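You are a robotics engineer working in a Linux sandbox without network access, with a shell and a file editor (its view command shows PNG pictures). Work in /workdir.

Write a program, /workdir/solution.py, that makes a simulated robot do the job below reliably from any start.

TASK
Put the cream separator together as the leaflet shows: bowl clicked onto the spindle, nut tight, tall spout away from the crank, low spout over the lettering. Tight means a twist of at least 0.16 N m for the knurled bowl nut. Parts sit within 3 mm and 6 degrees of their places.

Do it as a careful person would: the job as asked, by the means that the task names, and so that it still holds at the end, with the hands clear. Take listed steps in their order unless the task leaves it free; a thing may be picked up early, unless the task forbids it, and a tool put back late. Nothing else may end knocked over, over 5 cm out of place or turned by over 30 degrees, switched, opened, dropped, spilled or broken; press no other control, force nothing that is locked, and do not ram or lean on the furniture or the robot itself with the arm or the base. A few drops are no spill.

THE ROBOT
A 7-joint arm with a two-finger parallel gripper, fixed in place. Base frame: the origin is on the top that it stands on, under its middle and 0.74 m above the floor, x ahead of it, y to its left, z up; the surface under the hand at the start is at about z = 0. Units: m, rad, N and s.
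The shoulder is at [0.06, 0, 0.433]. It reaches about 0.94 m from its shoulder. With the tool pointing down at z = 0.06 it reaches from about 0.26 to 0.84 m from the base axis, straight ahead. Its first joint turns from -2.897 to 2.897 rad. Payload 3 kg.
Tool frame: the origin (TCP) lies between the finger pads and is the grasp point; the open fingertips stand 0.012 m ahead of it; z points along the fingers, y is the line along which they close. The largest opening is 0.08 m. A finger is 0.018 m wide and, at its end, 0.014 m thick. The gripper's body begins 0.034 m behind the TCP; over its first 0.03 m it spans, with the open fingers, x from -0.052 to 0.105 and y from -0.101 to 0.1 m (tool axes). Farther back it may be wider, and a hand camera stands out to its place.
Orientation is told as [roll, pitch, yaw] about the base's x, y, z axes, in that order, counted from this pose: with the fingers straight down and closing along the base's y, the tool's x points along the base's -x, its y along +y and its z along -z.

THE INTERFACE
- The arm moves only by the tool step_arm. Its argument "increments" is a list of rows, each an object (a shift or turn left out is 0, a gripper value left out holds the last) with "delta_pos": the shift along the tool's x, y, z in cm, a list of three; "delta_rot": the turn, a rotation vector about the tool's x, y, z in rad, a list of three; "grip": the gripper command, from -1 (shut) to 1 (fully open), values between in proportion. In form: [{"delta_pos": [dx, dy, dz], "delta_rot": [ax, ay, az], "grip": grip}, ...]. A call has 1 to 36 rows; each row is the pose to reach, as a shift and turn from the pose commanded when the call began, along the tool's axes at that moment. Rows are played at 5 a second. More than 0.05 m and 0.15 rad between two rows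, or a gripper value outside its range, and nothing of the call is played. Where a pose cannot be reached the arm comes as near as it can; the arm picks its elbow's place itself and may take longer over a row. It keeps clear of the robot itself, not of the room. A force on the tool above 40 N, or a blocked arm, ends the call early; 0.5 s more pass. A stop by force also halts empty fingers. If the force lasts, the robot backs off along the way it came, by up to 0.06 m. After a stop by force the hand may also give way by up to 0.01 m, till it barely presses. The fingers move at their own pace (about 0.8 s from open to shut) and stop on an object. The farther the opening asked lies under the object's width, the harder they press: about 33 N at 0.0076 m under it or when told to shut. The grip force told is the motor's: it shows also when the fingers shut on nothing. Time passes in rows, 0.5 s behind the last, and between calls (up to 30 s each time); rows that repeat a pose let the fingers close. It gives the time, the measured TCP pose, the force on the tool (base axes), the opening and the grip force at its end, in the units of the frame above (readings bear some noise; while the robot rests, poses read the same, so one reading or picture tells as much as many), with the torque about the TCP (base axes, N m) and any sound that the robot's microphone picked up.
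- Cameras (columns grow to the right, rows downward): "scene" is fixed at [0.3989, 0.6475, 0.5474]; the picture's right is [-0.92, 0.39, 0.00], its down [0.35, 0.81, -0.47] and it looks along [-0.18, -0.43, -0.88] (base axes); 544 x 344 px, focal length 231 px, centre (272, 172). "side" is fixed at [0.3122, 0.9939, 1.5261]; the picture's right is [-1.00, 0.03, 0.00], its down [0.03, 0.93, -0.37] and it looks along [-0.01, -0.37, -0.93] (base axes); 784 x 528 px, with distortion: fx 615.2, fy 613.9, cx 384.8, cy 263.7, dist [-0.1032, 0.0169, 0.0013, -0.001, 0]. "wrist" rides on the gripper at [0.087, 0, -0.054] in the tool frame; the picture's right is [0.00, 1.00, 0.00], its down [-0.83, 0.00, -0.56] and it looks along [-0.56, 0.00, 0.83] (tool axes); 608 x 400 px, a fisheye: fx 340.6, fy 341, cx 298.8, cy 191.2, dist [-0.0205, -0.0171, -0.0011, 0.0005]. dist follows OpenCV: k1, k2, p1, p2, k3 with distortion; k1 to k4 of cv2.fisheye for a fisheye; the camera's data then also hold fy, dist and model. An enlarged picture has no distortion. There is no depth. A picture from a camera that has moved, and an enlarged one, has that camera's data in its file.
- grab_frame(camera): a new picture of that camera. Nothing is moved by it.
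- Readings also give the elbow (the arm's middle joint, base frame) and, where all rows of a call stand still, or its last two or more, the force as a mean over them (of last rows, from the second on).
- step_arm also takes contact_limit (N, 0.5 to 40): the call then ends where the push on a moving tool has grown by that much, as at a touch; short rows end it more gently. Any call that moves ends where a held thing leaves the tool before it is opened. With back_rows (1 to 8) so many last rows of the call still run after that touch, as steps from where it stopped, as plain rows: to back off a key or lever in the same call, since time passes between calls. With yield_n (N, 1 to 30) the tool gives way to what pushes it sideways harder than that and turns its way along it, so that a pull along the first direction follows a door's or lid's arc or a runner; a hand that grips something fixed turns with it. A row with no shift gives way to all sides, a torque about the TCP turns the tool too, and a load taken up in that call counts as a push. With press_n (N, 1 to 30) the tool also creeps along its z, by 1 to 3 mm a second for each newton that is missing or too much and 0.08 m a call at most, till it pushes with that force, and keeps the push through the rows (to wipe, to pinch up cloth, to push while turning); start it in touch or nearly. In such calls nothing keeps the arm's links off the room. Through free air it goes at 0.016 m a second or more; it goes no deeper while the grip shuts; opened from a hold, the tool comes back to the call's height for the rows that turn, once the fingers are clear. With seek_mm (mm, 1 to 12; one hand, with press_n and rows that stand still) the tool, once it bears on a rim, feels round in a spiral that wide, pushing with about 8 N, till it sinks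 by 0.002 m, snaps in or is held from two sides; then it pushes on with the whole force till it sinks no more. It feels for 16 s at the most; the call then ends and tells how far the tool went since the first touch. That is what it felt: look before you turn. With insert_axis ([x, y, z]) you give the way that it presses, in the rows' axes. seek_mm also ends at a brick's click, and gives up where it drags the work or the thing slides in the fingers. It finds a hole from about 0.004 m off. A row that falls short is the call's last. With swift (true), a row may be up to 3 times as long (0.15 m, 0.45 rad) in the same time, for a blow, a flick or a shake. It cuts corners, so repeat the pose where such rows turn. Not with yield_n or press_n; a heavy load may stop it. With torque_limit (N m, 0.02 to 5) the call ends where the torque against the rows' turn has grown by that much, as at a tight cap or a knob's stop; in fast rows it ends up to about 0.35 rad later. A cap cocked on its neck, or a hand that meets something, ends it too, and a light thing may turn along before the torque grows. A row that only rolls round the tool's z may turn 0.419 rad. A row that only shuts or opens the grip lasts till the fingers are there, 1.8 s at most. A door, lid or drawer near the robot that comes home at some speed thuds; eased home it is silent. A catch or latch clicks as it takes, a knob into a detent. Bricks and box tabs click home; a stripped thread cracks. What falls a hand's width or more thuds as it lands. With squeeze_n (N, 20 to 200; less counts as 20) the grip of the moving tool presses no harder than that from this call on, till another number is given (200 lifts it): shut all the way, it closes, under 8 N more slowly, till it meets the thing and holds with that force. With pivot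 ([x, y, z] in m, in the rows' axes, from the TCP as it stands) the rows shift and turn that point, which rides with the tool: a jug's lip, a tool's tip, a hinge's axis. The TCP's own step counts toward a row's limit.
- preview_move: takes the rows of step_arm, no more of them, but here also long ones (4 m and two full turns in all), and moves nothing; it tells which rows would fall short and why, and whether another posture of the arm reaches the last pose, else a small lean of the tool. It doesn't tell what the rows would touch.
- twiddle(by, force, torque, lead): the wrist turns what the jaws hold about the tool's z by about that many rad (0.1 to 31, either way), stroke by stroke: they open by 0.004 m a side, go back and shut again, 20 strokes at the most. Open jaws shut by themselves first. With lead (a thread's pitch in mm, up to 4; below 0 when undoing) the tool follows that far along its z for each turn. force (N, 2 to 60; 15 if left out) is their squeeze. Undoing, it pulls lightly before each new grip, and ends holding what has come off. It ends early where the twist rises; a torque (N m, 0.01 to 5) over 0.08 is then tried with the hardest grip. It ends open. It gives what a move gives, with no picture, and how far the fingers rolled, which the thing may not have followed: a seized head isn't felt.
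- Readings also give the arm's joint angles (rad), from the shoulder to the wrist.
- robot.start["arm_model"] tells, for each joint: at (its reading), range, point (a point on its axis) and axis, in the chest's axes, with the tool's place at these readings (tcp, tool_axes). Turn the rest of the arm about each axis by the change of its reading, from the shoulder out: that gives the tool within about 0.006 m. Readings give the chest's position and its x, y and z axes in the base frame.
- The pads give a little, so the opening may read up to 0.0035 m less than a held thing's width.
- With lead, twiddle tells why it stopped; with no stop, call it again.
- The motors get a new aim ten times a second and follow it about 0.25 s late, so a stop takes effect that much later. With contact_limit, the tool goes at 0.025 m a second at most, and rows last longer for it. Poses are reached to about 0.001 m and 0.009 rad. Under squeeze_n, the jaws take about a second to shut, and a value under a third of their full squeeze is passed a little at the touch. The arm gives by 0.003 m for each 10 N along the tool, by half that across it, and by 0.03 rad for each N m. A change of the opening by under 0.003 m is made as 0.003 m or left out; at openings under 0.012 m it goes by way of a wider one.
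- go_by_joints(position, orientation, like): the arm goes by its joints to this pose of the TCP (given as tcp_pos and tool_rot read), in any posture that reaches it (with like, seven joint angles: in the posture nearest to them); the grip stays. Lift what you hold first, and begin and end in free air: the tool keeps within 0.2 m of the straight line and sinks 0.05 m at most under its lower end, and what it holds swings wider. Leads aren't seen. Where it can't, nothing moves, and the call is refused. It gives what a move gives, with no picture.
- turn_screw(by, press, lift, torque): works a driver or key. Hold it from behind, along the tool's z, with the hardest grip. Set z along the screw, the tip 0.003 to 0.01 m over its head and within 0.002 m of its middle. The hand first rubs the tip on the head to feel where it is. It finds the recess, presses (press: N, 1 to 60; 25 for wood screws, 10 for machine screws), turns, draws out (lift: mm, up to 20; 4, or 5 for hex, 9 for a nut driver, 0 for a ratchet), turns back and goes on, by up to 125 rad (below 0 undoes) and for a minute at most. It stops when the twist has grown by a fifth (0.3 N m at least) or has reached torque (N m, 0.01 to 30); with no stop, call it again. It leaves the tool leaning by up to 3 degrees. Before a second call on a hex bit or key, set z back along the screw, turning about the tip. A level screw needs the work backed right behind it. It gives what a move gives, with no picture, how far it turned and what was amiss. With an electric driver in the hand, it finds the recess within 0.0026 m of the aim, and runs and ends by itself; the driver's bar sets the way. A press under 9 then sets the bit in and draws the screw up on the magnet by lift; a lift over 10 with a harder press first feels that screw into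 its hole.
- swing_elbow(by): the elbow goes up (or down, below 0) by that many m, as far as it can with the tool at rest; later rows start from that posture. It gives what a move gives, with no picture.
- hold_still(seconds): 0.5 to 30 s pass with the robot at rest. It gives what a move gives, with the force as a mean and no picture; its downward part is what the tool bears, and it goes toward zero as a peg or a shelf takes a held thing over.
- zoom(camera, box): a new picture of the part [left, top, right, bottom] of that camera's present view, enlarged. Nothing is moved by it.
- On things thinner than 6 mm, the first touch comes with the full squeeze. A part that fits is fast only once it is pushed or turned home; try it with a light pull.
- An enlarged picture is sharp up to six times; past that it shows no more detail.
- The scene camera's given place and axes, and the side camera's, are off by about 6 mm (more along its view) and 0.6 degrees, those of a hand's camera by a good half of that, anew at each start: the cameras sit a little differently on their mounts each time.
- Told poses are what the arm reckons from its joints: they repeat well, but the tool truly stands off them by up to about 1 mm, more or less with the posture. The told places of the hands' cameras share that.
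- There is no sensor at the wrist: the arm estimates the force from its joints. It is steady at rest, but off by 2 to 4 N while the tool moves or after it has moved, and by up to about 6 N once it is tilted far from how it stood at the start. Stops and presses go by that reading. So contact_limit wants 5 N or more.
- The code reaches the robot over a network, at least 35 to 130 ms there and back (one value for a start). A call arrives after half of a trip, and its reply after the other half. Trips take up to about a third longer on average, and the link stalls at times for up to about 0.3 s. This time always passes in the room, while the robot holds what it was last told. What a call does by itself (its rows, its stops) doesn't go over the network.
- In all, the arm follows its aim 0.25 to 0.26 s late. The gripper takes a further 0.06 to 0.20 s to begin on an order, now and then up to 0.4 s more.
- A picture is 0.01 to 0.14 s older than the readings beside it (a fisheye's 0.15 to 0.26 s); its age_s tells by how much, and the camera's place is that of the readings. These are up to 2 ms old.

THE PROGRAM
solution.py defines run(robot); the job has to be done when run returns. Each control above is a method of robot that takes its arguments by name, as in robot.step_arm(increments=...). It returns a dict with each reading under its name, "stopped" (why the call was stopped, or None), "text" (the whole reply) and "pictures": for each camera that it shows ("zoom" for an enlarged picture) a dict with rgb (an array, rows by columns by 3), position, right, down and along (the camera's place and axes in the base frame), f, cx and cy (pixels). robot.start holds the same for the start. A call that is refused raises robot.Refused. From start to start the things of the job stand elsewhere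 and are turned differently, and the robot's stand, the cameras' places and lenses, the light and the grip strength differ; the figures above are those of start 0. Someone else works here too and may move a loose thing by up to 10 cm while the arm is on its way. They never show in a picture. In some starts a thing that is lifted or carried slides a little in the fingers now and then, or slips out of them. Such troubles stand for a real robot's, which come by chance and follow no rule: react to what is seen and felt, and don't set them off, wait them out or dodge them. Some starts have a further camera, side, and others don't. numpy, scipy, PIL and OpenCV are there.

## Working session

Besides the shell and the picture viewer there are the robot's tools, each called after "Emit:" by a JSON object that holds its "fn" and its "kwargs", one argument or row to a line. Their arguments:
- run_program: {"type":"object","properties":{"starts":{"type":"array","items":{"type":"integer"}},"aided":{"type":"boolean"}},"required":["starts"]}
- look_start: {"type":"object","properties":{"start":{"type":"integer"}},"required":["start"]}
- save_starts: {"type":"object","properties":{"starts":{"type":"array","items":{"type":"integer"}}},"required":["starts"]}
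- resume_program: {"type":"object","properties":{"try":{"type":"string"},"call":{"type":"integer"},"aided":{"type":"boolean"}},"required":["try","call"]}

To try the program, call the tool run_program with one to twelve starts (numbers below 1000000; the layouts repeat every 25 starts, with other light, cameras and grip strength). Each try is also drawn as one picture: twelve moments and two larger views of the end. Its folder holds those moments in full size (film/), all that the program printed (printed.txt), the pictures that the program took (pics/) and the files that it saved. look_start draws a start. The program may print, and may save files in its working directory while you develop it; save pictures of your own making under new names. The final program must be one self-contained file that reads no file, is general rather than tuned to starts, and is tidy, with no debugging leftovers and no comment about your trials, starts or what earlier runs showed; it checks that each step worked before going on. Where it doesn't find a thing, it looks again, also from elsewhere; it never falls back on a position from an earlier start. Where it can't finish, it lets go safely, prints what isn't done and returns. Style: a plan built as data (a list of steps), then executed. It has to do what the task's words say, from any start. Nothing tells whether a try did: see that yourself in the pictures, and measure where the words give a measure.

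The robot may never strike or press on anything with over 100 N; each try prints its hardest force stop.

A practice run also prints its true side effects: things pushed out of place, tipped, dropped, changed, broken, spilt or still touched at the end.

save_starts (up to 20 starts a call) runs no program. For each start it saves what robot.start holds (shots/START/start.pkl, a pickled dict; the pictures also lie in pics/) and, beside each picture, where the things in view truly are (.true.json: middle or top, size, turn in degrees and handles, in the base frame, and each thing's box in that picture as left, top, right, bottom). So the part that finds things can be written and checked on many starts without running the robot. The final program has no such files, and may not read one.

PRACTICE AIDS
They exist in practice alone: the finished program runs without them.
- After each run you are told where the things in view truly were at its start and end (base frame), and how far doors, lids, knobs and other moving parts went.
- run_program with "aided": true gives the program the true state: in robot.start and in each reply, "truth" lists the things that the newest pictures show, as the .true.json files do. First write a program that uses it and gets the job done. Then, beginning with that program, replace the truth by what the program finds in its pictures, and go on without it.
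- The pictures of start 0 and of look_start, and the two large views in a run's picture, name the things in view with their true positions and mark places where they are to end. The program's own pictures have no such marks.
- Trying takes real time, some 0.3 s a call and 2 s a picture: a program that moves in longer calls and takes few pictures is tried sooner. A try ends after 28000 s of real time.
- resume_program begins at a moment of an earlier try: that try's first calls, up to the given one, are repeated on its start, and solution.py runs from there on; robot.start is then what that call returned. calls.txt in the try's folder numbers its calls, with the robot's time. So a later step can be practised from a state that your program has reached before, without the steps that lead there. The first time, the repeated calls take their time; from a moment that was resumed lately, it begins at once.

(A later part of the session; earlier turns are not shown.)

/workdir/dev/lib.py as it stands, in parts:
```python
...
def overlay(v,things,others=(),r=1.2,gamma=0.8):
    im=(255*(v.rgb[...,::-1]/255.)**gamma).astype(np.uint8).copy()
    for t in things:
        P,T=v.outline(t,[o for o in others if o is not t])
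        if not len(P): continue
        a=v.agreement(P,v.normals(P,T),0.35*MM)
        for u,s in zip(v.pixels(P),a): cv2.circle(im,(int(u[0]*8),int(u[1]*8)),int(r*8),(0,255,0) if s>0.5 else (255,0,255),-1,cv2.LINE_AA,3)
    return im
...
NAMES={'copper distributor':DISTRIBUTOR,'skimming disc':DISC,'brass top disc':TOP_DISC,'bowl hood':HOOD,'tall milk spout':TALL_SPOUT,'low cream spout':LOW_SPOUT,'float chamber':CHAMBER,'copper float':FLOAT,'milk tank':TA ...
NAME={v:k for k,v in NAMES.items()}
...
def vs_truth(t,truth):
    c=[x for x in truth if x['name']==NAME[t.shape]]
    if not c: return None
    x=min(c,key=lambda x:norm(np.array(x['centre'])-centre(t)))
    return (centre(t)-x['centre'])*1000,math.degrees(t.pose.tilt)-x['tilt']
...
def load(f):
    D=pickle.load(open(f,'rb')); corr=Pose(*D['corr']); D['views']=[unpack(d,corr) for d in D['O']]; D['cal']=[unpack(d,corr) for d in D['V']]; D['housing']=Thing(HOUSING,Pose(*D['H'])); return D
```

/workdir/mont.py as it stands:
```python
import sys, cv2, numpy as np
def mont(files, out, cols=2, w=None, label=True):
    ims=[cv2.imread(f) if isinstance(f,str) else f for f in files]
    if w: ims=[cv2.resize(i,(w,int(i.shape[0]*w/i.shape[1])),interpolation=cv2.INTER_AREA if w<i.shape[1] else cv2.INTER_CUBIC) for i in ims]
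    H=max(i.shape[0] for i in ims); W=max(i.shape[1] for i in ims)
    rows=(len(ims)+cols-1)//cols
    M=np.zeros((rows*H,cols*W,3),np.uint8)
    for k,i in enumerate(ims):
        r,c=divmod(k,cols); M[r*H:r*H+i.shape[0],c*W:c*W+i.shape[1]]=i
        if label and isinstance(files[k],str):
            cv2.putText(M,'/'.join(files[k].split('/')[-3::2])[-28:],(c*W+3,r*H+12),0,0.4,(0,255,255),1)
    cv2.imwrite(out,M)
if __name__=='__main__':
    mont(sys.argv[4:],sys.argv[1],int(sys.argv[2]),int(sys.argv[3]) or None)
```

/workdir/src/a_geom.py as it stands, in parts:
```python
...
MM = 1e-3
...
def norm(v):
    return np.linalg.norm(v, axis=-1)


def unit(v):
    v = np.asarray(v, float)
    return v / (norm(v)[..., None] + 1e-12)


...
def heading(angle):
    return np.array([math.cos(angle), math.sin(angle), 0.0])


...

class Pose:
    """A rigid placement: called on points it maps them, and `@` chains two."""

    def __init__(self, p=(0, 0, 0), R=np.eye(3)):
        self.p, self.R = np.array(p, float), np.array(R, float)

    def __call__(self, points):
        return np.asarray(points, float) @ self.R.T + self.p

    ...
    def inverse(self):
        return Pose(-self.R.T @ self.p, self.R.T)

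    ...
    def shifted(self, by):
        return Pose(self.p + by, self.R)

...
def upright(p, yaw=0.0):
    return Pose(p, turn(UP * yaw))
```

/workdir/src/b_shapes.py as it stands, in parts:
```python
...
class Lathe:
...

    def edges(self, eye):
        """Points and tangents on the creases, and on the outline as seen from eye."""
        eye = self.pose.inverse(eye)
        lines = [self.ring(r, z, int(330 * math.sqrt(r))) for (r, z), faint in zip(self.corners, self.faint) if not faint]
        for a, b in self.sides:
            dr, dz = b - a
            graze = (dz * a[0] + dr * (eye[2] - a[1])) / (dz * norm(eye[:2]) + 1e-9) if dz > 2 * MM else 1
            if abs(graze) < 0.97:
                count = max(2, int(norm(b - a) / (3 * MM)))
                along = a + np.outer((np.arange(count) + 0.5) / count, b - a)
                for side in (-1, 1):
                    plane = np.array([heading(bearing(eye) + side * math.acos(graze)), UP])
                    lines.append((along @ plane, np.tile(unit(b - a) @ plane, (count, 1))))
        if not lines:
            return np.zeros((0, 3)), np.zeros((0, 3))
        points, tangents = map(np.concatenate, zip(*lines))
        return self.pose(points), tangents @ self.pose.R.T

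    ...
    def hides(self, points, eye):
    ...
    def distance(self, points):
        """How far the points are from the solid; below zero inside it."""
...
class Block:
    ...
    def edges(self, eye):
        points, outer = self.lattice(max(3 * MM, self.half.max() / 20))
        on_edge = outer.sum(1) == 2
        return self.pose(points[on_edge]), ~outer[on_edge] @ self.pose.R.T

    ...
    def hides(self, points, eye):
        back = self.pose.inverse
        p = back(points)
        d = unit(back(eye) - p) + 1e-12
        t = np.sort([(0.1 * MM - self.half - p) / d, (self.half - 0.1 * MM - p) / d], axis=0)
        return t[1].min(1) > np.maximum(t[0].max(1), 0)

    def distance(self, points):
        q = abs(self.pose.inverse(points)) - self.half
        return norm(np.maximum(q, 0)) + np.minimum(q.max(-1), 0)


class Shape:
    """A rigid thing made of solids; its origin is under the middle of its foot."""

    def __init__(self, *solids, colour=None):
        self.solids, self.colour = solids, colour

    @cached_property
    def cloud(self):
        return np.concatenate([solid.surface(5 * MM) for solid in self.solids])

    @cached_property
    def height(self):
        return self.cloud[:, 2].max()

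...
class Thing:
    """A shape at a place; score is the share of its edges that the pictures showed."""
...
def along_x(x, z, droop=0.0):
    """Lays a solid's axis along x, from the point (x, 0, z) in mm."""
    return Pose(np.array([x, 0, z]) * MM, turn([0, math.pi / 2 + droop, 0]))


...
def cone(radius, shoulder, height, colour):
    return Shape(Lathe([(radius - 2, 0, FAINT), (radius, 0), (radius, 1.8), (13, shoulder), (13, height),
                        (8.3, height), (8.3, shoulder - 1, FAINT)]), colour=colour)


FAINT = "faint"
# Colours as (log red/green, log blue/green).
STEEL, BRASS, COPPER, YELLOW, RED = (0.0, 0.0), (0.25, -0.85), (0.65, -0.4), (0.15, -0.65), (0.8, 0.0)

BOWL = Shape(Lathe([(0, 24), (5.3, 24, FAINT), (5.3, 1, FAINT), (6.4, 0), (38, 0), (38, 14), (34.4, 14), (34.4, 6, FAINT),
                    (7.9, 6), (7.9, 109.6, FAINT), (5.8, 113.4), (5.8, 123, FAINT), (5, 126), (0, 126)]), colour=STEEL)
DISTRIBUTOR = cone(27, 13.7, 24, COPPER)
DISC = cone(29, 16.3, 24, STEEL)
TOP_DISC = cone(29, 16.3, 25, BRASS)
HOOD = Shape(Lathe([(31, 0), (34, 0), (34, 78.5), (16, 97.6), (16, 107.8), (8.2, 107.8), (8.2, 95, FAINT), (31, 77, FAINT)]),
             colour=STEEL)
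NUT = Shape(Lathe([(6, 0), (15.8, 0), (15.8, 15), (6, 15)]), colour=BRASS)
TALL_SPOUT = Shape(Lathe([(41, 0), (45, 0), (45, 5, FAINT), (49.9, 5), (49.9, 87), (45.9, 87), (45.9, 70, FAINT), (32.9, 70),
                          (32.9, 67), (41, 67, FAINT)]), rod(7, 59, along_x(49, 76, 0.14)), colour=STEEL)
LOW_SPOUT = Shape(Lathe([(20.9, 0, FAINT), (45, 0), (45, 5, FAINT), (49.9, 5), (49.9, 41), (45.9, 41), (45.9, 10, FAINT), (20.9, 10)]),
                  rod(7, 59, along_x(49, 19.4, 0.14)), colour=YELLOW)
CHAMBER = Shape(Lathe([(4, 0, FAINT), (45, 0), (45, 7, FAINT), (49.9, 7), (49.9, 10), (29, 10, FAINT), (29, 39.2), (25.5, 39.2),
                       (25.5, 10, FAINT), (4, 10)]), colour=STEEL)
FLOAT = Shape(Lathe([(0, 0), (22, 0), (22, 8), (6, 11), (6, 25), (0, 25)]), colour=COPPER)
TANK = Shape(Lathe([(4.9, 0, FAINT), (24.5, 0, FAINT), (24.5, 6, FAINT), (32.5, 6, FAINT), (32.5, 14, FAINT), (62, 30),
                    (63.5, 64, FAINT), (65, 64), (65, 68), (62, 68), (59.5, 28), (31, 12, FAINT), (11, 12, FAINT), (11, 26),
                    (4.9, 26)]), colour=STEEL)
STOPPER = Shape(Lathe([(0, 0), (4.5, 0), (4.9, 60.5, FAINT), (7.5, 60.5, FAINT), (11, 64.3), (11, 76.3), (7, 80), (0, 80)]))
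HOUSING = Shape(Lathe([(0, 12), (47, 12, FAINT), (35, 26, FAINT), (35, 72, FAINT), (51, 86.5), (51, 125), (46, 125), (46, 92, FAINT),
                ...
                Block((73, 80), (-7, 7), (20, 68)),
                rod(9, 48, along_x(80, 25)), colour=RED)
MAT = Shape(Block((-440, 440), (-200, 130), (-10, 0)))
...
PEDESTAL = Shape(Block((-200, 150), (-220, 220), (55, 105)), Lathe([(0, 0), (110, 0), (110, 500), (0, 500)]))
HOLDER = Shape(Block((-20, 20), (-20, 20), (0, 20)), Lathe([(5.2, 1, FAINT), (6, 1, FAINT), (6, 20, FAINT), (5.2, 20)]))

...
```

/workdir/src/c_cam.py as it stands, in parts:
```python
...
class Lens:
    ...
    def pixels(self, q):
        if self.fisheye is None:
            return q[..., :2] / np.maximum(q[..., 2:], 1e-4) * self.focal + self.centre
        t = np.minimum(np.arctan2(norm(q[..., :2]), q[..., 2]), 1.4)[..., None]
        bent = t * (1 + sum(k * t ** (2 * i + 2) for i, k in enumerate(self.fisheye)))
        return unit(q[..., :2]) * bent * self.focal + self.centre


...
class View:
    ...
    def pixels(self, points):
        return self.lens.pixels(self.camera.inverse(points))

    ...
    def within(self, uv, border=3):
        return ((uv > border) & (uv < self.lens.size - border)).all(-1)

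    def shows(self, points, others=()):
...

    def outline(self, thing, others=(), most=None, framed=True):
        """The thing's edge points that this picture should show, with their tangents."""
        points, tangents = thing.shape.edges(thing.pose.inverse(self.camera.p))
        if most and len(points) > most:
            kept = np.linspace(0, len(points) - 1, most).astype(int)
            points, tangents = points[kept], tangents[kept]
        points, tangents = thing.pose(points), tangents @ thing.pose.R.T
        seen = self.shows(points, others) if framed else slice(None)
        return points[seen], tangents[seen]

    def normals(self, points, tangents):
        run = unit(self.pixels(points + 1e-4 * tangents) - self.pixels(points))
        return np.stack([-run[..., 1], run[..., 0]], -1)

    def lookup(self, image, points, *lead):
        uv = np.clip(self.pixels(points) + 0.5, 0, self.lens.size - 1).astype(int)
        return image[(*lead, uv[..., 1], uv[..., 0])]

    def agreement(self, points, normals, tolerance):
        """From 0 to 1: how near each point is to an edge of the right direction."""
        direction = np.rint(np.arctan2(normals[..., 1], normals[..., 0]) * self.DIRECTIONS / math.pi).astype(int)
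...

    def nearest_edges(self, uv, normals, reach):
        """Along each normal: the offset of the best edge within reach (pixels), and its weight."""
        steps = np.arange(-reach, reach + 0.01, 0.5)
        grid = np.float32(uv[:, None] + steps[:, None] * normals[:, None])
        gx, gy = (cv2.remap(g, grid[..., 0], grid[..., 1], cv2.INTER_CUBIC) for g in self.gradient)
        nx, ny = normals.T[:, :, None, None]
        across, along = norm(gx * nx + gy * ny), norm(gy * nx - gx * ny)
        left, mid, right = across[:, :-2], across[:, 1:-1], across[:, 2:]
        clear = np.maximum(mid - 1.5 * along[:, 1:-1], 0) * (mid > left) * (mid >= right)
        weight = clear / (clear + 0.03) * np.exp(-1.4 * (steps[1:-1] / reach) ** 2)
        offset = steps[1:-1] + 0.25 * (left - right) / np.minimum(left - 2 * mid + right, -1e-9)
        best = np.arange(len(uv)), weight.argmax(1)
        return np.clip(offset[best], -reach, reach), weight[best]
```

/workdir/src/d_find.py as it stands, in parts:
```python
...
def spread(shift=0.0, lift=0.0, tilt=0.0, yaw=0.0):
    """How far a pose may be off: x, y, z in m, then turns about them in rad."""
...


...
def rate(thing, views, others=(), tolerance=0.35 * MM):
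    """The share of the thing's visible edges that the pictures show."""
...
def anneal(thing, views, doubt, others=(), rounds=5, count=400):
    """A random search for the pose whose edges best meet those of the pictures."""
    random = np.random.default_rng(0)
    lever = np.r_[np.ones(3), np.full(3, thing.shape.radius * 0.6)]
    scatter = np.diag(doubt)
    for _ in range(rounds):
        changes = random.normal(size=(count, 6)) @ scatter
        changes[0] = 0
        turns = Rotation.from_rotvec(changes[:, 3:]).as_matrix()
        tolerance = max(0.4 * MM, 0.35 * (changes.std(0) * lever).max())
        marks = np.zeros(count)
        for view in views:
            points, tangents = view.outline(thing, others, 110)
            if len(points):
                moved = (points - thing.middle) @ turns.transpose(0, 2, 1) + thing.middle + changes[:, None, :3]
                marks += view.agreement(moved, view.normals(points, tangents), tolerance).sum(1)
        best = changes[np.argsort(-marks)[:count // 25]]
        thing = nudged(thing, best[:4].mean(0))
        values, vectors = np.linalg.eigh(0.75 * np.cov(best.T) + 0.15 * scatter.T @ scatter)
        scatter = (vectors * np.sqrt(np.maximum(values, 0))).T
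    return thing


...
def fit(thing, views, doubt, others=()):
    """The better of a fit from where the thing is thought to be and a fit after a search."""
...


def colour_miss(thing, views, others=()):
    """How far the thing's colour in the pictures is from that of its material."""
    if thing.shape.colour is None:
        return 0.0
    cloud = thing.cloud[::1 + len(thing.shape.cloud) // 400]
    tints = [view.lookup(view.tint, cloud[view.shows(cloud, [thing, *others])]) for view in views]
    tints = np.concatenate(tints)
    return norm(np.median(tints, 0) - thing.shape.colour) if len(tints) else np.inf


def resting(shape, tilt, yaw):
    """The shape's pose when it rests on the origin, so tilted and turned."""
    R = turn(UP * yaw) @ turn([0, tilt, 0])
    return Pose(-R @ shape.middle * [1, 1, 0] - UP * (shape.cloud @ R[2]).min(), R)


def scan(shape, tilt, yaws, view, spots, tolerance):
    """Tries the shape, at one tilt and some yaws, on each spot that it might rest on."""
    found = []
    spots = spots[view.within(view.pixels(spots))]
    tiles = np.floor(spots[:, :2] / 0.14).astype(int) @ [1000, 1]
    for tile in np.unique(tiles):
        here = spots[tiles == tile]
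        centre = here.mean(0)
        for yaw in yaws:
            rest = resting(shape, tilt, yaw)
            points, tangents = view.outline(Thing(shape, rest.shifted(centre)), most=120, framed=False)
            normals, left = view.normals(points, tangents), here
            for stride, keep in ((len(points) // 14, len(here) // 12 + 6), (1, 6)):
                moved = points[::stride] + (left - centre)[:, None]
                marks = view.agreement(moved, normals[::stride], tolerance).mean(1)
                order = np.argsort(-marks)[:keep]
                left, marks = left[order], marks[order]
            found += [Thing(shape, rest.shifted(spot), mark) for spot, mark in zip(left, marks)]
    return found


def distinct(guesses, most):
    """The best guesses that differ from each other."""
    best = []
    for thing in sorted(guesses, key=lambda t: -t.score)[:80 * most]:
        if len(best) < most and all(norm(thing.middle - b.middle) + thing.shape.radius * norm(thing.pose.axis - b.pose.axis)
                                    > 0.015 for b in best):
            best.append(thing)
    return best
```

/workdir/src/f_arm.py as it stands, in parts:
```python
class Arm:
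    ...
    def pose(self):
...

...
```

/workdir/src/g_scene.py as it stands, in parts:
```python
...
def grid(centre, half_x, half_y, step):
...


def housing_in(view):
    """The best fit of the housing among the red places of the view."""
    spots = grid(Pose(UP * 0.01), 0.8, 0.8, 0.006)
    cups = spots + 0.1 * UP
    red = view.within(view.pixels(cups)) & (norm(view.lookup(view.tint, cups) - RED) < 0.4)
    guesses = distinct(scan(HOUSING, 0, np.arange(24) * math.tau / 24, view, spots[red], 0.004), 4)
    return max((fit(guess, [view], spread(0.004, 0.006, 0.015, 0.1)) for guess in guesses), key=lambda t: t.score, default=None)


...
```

```bash
cd /workdir; cat > tmp/t.py <<'E'
exec(open('dev/lib.py').read())
ims=[]
for s in (0,1,2,3,4,6,7,8,9,14):
    D=load(f'data/s{s}.pkl'); H=D['housing']; V=D['views']; out=[]
    for x in D['truth']:
        sh=NAMES[x['name']]
        if sh is DISC and any(o[0]=='skim' for o in out): continue
        c=np.array(x['centre']); vs=[v for v in V if v.within(v.pixels(c),20)]
        if x['tilt']>30:
            G=distinct([g for v in vs for g in scan(sh,math.radians(x['tilt']),np.arange(36)*math.tau/36,v,grid(Pose([*c[:2],0.005]),0.006,0.006,0.002),0.002)],2)
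        else: G=[Thing(sh,upright(c-sh.middle-(0.029*heading(math.radians(x['yaw'])) if 'spout' in x['name'] else 0),math.radians(x['yaw'])))]
        f=max((fit(g,vs,spread(0.003,0.004,0.12,0.2),[H]) for g in G),key=lambda t:t.score)
        cloud=f.cloud; tint=np.median(np.concatenate([v.lookup(v.tint,cloud[v.shows(cloud,[f,H])]) for v in vs]),0)
        out.append((x['name'].split()[-1][:4] if sh is not DISC else 'skim',f"{f.score:.2f}",f"{tint[0]:.2f},{tint[1]:.2f}"))
        if sh is STOPPER:
            v=min(vs,key=lambda v:norm(v.pixels(c)-304)); u=v.pixels(c).astype(int)+70
            ims.append(cv2.resize(cv2.copyMakeBorder(overlay(v,[f],[H],r=0.3),70,70,70,70,0)[u[1]-60:u[1]+60,u[0]-60:u[0]+60],None,fx=3,fy=3,interpolation=cv2.INTER_CUBIC))
    v=V[2]; pts=H.pose(np.array([[0,-0.1,0],[0.05,0.1,0],[-0.05,0.2,0],[0.06,0.055,0.011]]))
    print(s,' '.join(':'.join(o) for o in sorted(out)),np.round(v.lookup(v.tint,pts),2).tolist() if 0 else '')
mont(ims,'tmp/a.png',5)
E
python3 tmp/t.py
```

```text
0 bott:0.60:-0.06,0.04 cham:0.90:-0.01,-0.01 disc:0.77:0.19,-0.67 dist:0.74:0.51,-0.46 floa:0.75:0.53,-0.45 hood:0.64:-0.05,0.05 skim:0.77:-0.02,-0.00 spou:0.71:-0.03,0.01 spou:0.76:0.11,-0.50 stop:0.55:0.21,-0.33 tank:0.84:0.01,-0.06 
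1 bott:0.73:0.02,-0.06 cham:0.90:0.04,-0.07 disc:0.75:0.24,-0.73 dist:0.69:0.54,-0.51 floa:0.64:0.57,-0.52 hood:0.58:0.08,-0.10 skim:0.77:0.03,-0.06 spou:0.74:0.06,-0.10 spou:0.76:0.15,-0.57 stop:0.50:0.18,-0.19 tank:0.66:0.06,-0.12 
2 bott:0.77:-0.01,-0.06 cham:0.86:0.01,-0.07 disc:0.80:0.20,-0.72 dist:0.78:0.51,-0.51 floa:0.57:0.55,-0.52 hood:0.76:-0.03,-0.03 skim:0.79:-0.02,-0.05 spou:0.74:0.00,-0.06 spou:0.81:0.14,-0.57 stop:0.58:0.23,-0.38 tank:0.67:0.04,-0.13 
3 bott:0.59:-0.10,0.06 cham:0.77:-0.03,-0.01 disc:0.76:0.17,-0.69 dist:0.70:0.47,-0.44 floa:0.61:0.49,-0.44 hood:0.68:-0.05,0.01 skim:0.71:-0.04,0.00 spou:0.68:-0.03,-0.01 spou:0.70:0.09,-0.49 stop:0.55:0.18,-0.26 tank:0.74:-0.01,-0.07 
4 bott:0.75:-0.03,-0.04 cham:0.92:-0.02,-0.05 disc:0.73:0.19,-0.72 dist:0.75:0.45,-0.43 floa:0.69:0.50,-0.49 hood:0.76:-0.05,0.01 skim:0.76:-0.03,-0.04 spou:0.69:-0.03,-0.03 spou:0.70:0.12,-0.53 stop:0.61:0.20,-0.22 tank:0.76:0.00,-0.09 
6 bott:0.63:-0.04,0.01 cham:0.77:0.01,-0.05 disc:0.78:0.21,-0.70 dist:0.68:0.50,-0.44 floa:0.59:0.54,-0.48 hood:0.73:-0.02,-0.00 skim:0.81:-0.00,-0.03 spou:0.78:-0.02,-0.03 spou:0.78:0.13,-0.52 stop:0.45:0.22,-0.28 tank:0.73:0.05,-0.11 
7 bott:0.65:0.05,-0.06 cham:0.82:0.07,-0.08 disc:0.62:0.27,-0.72 dist:0.53:0.55,-0.46 floa:0.66:0.57,-0.48 hood:0.67:0.04,-0.05 skim:0.64:0.05,-0.06 spou:0.58:0.06,-0.08 spou:0.63:0.17,-0.56 stop:0.41:0.28,-0.35 tank:0.64:0.10,-0.14 
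8 bott:0.61:0.01,-0.01 cham:0.83:0.06,-0.07 disc:0.76:0.25,-0.72 dist:0.71:0.51,-0.45 floa:0.67:0.57,-0.51 hood:0.76:0.01,-0.01 skim:0.80:0.02,-0.05 spou:0.75:0.05,-0.07 spou:0.84:0.16,-0.56 stop:0.44:0.25,-0.35 tank:0.67:0.04,-0.09 
9 bott:0.54:-0.07,0.04 cham:0.78:-0.03,-0.03 disc:0.80:0.18,-0.71 dist:0.77:0.44,-0.40 floa:0.67:0.51,-0.49 hood:0.72:-0.04,-0.02 skim:0.84:-0.04,-0.03 spou:0.69:0.00,-0.06 spou:0.79:0.09,-0.51 stop:0.54:0.19,-0.34 tank:0.77:-0.01,-0.08 
14 bott:0.70:-0.02,-0.03 cham:0.81:-0.01,-0.04 disc:0.81:0.20,-0.70 dist:0.66:0.50,-0.47 floa:0.56:0.52,-0.49 hood:0.76:0.02,-0.04 skim:0.78:-0.01,-0.04 spou:0.75:0.15,-0.56 spou:0.79:-0.02,-0.03 stop:0.41:0.17,-0.14 tank:0.62:0.05,-0.12 
```

View /workdir/tmp/a.png

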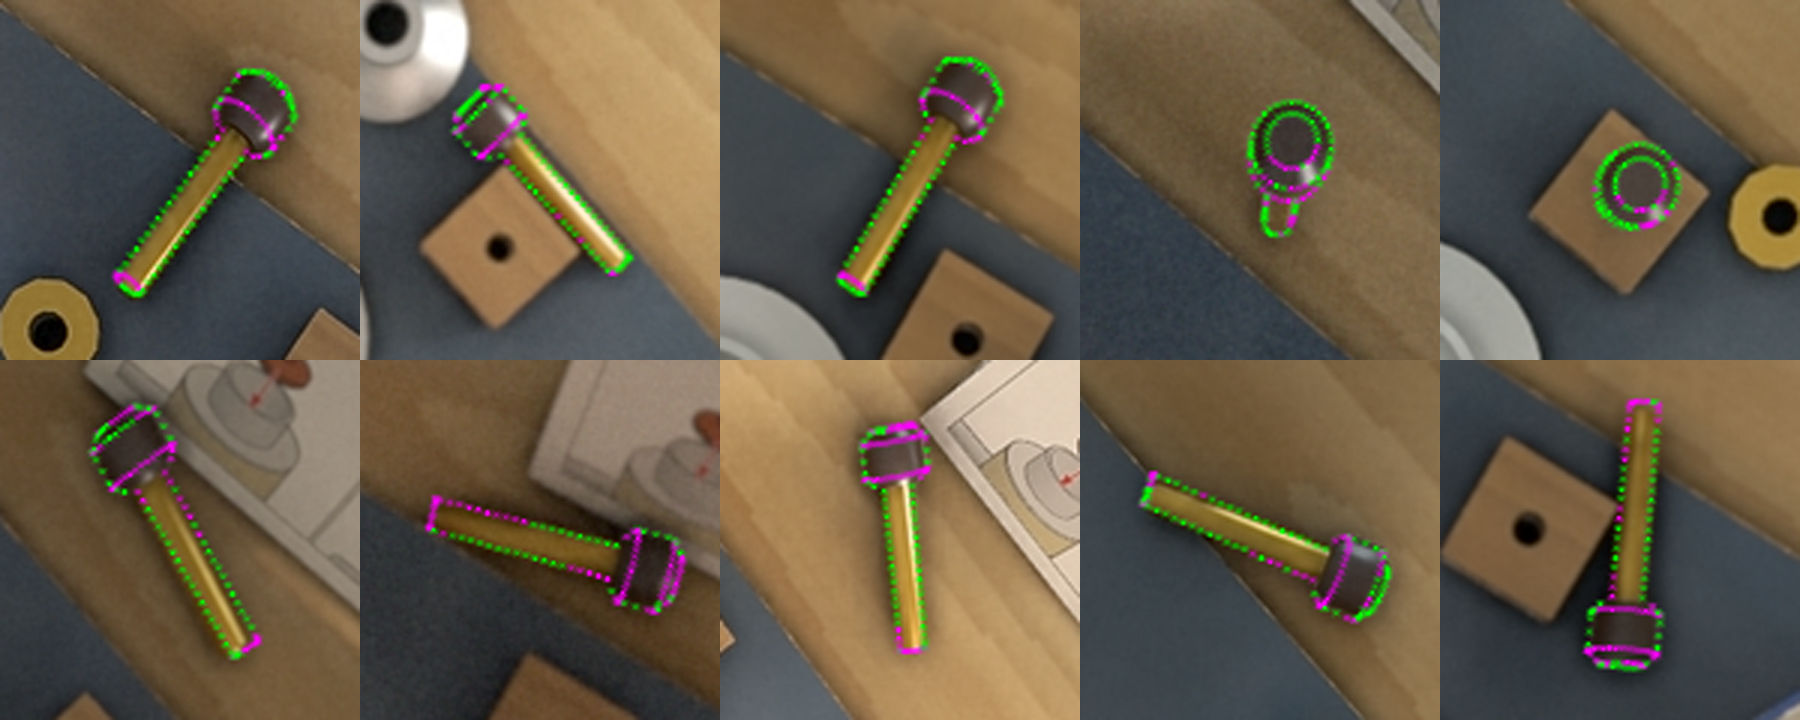

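```bash
cd /workdir; python3 - <<'E'
s=open('src/b_shapes.py').read()
s=s.replace('''    """A rigid thing made of solids; its origin is under the middle of its foot."""

    def __init__(self, *solids, colour=None):
        self.solids, self.colour = solids, colour
''','''    """A rigid thing made of solids, with its origin under the middle of its foot. `colours`
    maps heights (mm) to the colour below them; `rests` are the tilts (degrees) it can lie at."""

    def __init__(self, *solids, colours=None, rests=(0,)):
        self.solids, self.colours, self.rests = solids, colours or {}, np.radians(rests)
        self.round = len(solids) == 1 and isinstance(solids[0], Lathe)
''')
s=s.replace('''    def edges(self, eye):
        points, tangents = map(np.concatenate, zip(*(solid.edges(eye) for solid in self.solids)))
        seen = ~self.hides(points, eye)
        return points[seen], tangents[seen]
''','''    def edges(self, eye, most):
        points, tangents = map(np.concatenate, zip(*(solid.edges(eye) for solid in self.solids)))
        points, tangents = thinned(points, most), thinned(tangents, most)
        seen = ~self.hides(points, eye)
        return points[seen], tangents[seen]

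    def patches(self, eye):
        """For each colour, points of the surface that face the eye."""
        points = thinned(self.cloud, 300)
        points = points[(self.distance(points + 2 * MM * unit(eye - points)) > MM) & ~self.hides(points, eye)]
        zone = np.searchsorted(list(self.colours), points[:, 2] / MM)
        return [(points[zone == k], colour) for k, colour in enumerate(self.colours.values())]
''')
s=s.replace("(8.3, shoulder - 1, FAINT)]), colour=colour)","(8.3, shoulder - 1, FAINT)]), colours={26: colour}, rests=(0, 125, 180))")
s=s.replace("STEEL, BRASS, COPPER, YELLOW, RED = (0.0, 0.0), (0.25, -0.85), (0.65, -0.4), (0.15, -0.65), (0.8, 0.0)",
"STEEL, BRASS, COPPER, RED = (0.0, -0.04), (0.22, -0.8), (0.55, -0.5), (0.8, 0.0)\nCREAM, YELLOW, BROWN, WOOD = (0.05, -0.12), (0.14, -0.57), (0.16, -0.1), (0.3, -0.4)")
s=s.replace("(5, 126), (0, 126)]), colour=STEEL)","(5, 126), (0, 126)]),\n             colours={127: STEEL}, rests=(0, 103))")
s=s.replace("(31, 77, FAINT)]),\n             colour=STEEL)","(31, 77, FAINT)]),\n             colours={108: STEEL}, rests=(0, 90))")
s=s.replace("(6, 15)]), colour=BRASS)","(6, 15)]), colours={16: BRASS}, rests=(0, 90))")
s=s.replace("along_x(49, 76, 0.14)), colour=STEEL)","along_x(49, 76, 0.14)), colours={88: STEEL})")
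s=s.replace("along_x(49, 19.4, 0.14)), colour=YELLOW)","along_x(49, 19.4, 0.14)), colours={42: YELLOW})")
s=s.replace("(4, 10)]), colour=STEEL)","(4, 10)]), colours={40: STEEL})")
s=s.replace("(0, 25)]), colour=COPPER)","(0, 25)]), colours={26: COPPER}, rests=(0, 133))")
s=s.replace("(4.9, 26)]), colour=STEEL)","(4.9, 26)]), colours={69: CREAM})")
s=s.replace("(7.5, 60.5, FAINT), (11, 64.3), (11, 76.3), (7, 80), (0, 80)]))","(7.5, 60.5), (11, 64.3, FAINT), (11, 76.3, FAINT),\n                       (7, 80), (0, 80)]), colours={60: BRASS, 81: BROWN}, rests=(88, 0))")
s=s.replace("along_x(80, 25)), colour=RED)","along_x(80, 25)), colours={126: RED})")
s=s.replace("(5.2, 20)]))","(5.2, 20)]),\n               colours={21: WOOD})")
open('src/b_shapes.py','w').write(s)
s=open('src/a_geom.py').read()
s=s.replace('''class Pose:''','''def thinned(items, most):
    return items if len(items) <= most else items[np.linspace(0, len(items) - 1, most).astype(int)]


def circle(count):
    return np.arange(count) * math.tau / count


class Pose:''')
open('src/a_geom.py','w').write(s)
s=open('src/c_cam.py').read()
a=s.index('    def outline('); b=s.index('    def normals(')
s=s[:a]+'''    def outline(self, thing, others=(), most=2000):
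        """The thing's edge points that this picture should show, with their tangents."""
        points, tangents = thing.shape.edges(thing.pose.inverse(self.camera.p), most)
        points, tangents = thing.pose(points), tangents @ thing.pose.R.T
        seen = self.shows(points, others)
        return points[seen], tangents[seen]

'''+s[b:]
s=s.replace('''    def nearest_edges(''','''    def colour_miss(self, points, colour):
        return norm(np.median(self.lookup(self.tint, points), -2) - colour)

    def nearest_edges(''')
open('src/c_cam.py','w').write(s)
s=open('src/d_find.py').read()
s=s.replace("view.outline(thing, others, 110)","view.outline(thing, others, 220)")
a=s.index('def colour_miss('); b=s.index('def resting(')
s=s[:a]+'''def colour_miss(thing, views, others=()):
    """How far the thing's colours in the pictures are from those of its material."""
    misses = []
    for view in views:
        zones = [(thing.pose(points), colour) for points, colour in thing.shape.patches(thing.pose.inverse(view.camera.p))]
        zones = [(points[view.shows(points, others)], colour) for points, colour in zones]
        misses += [max(view.colour_miss(*zone) for zone in zones if len(zone[0]) > 3)] if any(
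            len(points) > 3 for points, _ in zones) else []
    return np.median(misses) if misses else 0.0


def best_spin(thing, views, others=()):
    """The thing turned about its own axis so that it fits best."""
    spun = (Thing(thing.shape, thing.pose @ upright([0, 0, 0], yaw)) for yaw in circle(60))
    return max(spun, key=lambda t: rate(t, views, others, 2 * MM))


'''+s[b:]
a=s.index('def scan('); b=s.index('def distinct(')
s=s[:a]+'''def scan(shape, tilt, yaws, view, spots, tolerance):
    """Tries the shape, at one tilt and some yaws, on each spot that it might rest on."""
    found = []
    spots = spots[view.within(view.pixels(spots))]
    tiles = np.floor(spots[:, :2] / 0.16).astype(int) @ [1000, 1]
    rests = [resting(shape, tilt, yaw) for yaw in yaws]
    for tile in np.unique(tiles):
        here = spots[tiles == tile]
        centre = here.mean(0)
        for rest in rests:
            pose = rest.shifted(centre)
            eye = pose.inverse(view.camera.p)
            points, tangents = shape.edges(eye, 240)
            points, normals = pose(points), view.normals(pose(points), tangents @ pose.R.T)
            shifts = here - centre
            for most, keep in ((16, len(here) // 12 + 6), (240, 30)):
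                marks = view.agreement(thinned(points, most) + shifts[:, None], thinned(normals, most), tolerance).mean(1)
                order = np.argsort(-marks)[:keep]
                shifts, marks = shifts[order], marks[order]
            for patch, colour in shape.patches(eye) if marks[0] > 0.4 else []:
                if len(patch) > 3:
                    marks -= np.maximum(view.colour_miss(pose(patch) + shifts[:, None], colour) - 0.15, 0)
            found += [Thing(shape, pose.shifted(shifts[i]), marks[i]) for i in np.argsort(-marks)[:8]]
    return found


'''+s[b:]
open('src/d_find.py','w').write(s)
s=open('src/g_scene.py').read()
s=s.replace("np.arange(24) * math.tau / 24","circle(24)")
s+='''

def overlap(a, b):
    """Whether two things would take up the same room."""
    return norm(a.middle - b.middle) < a.shape.radius + b.shape.radius and (
        min(a.distance(b.cloud).min(), b.distance(a.cloud).min()) < -3 * MM or norm(a.middle - b.middle) < 0.015)


def search(shape, count, views, spots, known):
    """Up to `count` things of this shape on the spots, apart from those known."""
    found = []
    for tilt in shape.rests:
        yaws = circle(30) if tilt % math.pi else circle(24)[:6] if shape is HOLDER else [0]
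        guesses = [guess for view in views for guess in scan(shape, tilt, yaws, view, spots, 2 * MM)]
        for guess in distinct(guesses, count + 2):
            near = [view for view in views if view.within(view.pixels(guess.middle))]
            thing = fit(guess, near, spread(0.003, 0.004, 0.12, 0.2), known)
            if not shape.round and thing.score > 0.4:
                thing = fit(best_spin(thing, near, known), near, spread(0.002, 0.002, 0.05, 0.08), known)
            thing.score -= max(0, colour_miss(thing, near, known) - 0.2)
            if DEBUG: print('      ',NAME[shape],round(tilt,2),f'{guess.score:.2f} {thing.score:.2f} c{colour_miss(thing, near, known):.2f}',thing.middle,any(overlap(thing, other) for other in known))
            if thing.score > 0.42 and not any(overlap(thing, other) for other in known):
                found.append(thing)
        ranked, found = sorted(found, key=lambda t: -t.score), []
        for thing in ranked:
            if len(found) < count and not any(overlap(thing, other) for other in found):
                found.append(thing)
        if len(found) == count and found[-1].score > 0.58:
            break
    return found
'''
open('src/g_scene.py','w').write(s)
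E
cat > tmp/t.py <<'E'
exec(open('dev/lib.py').read())
DEBUG=sys.argv[1]=='v'
for s in sys.argv[2:]:
    D=load(f'data/s{s}.pkl'); H=D['housing']; V=D['views']; mat=Thing(MAT,H.pose); t0=time.time()
    spots=grid(H.pose@Pose([0,0.04,0]),0.6,0.28,0.003); spots[mat.distance(spots)>0.001,2]-=0.01
    known=[H]; out=[]
    for shape,n in [(TANK,1),(CHAMBER,1),(LOW_SPOUT,1),(TALL_SPOUT,1),(DISC,6),(TOP_DISC,1),(DISTRIBUTOR,1),(FLOAT,1),(HOLDER,1),(HOOD,1),(BOWL,1),(NUT,1),(STOPPER,1)]:
        for k in known:
            if k.shape is not HOLDER: spots=spots[norm((spots-k.middle)[:,:2])>0.025]
        F=search(shape,n,V,spots,known); known+=F
        e=[vs_truth(f,D['truth']) for f in F]
        out.append(f"{NAME[shape].split()[-1][:4]}{'' if len(F)==n else ' MISSING'} "+(f"{min(f.score for f in F):.2f}" if F else '')+(f"/{max(norm(x[0]) for x in e):.0f}/{max(abs(x[1]) for x in e):.0f}" if e and e[0] else f' t{math.degrees(F[0].pose.tilt):.0f}' if F else ''))
    print(s,f'{time.time()-t0:.0f}s',' | '.join(out),flush=True)
E
export OMP_NUM_THREADS=1; python3 tmp/t.py q 0 1 2 3 4 > tmp/o1 & python3 tmp/t.py q 6 7 8 9 14 > tmp/o2; wait; cat tmp/o1 tmp/o2
```

```text
0 55s tank 0.83/9/0 | cham 0.90/9/1 | spou 0.75/8/0 | spou 0.70/7/1 | disc 0.70/10/1 | disc 0.77/9/0 | dist 0.75/11/1 | floa 0.76/11/0 | hold 0.83 t4 | hood 0.64/6/0 | bott 0.59/7/0 | nut 0.68 t1 | stop 0.55/6/1
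1 62s tank 0.65/4/0 | cham 0.90/3/1 | spou 0.74/1/0 | spou 0.74/1/1 | disc 0.68/3/2 | disc 0.75/1/2 | dist 0.69/1/1 | floa 0.65/4/1 | hold 0.82 t2 | hood 0.57/3/0 | bott 0.72/1/1 | nut 0.73 t2 | stop 0.53/4/1
2 51s tank 0.67/3/1 | cham 0.86/4/1 | spou 0.83/2/0 | spou 0.74/3/1 | disc 0.74/5/2 | disc 0.80/3/1 | dist 0.78/2/0 | floa 0.62/12/169 | hold 0.76 t1 | hood 0.76/2/0 | bott 0.77/3/0 | nut 0.67 t0 | stop 0.57/3/3
3 69s tank 0.73/10/0 | cham 0.77/7/2 | spou 0.68/7/3 | spou 0.68/8/0 | disc 0.73/11/1 | disc 0.76/11/1 | dist 0.68/11/1 | floa 0.62/18/5 | hold 0.70 t0 | hood 0.68/7/1 | bott 0.59/7/0 | nut 0.53 t9 | stop 0.50/6/1
4 34s tank 0.77/4/1 | cham 0.92/5/1 | spou 0.70/5/6 | spou 0.70/6/2 | disc 0.75/7/3 | disc 0.73/11/0 | dist 0.76/12/1 | floa 0.71/6/1 | hold 0.70 t1 | hood 0.69/4/0 | bott 0.76/5/1 | nut 0.77 t1 | stop MISSING 
6 55s tank 0.72/5/2 | cham 0.77/4/0 | spou 0.78/4/1 | spou 0.76/5/1 | disc 0.66/11/1 | disc 0.76/5/2 | dist 0.68/4/1 | floa 0.58/9/1 | hold 0.62 t2 | hood 0.73/2/0 | bott 0.63/3/0 | nut 0.68 t6 | stop 0.46/2/19
7 56s tank 0.64/4/1 | cham 0.82/5/1 | spou 0.66/5/0 | spou 0.58/12/1 | disc 0.65/8/2 | disc 0.62/15/1 | dist 0.52/31/177 | floa 0.65/5/1 | hold 0.78 t1 | hood 0.69/4/0 | bott 0.65/5/1 | nut 0.69 t16 | stop 0.43/5/3
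8 76s tank 0.67/1/1 | cham 0.83/2/0 | spou 0.82/1/0 | spou 0.75/3/1 | disc 0.80/3/2 | disc 0.76/1/1 | dist 0.70/1/1 | floa 0.67/1/1 | hold 0.79 t4 | hood 0.77/1/0 | bott 0.61/1/0 | nut 0.44 t29 | stop 0.48/2/5
9 53s tank 0.78/10/2 | cham 0.78/5/1 | spou 0.80/3/2 | spou 0.69/3/0 | disc 0.72/12/3 | disc 0.80/6/1 | dist 0.77/8/2 | floa 0.68/15/1 | hold 0.73 t1 | hood 0.72/3/0 | bott 0.54/4/0 | nut 0.72 t15 | stop 0.53/3/2
14 35s tank 0.61/5/0 | cham 0.82/3/1 | spou 0.73/1/0 | spou 0.80/4/1 | disc 0.69/3/2 | disc 0.81/4/0 | dist 0.67/3/1 | floa 0.60/11/5 | hold 0.75 t1 | hood 0.75/3/0 | bott 0.71/3/1 | nut 0.63 t12 | stop 0.47/5/3
```

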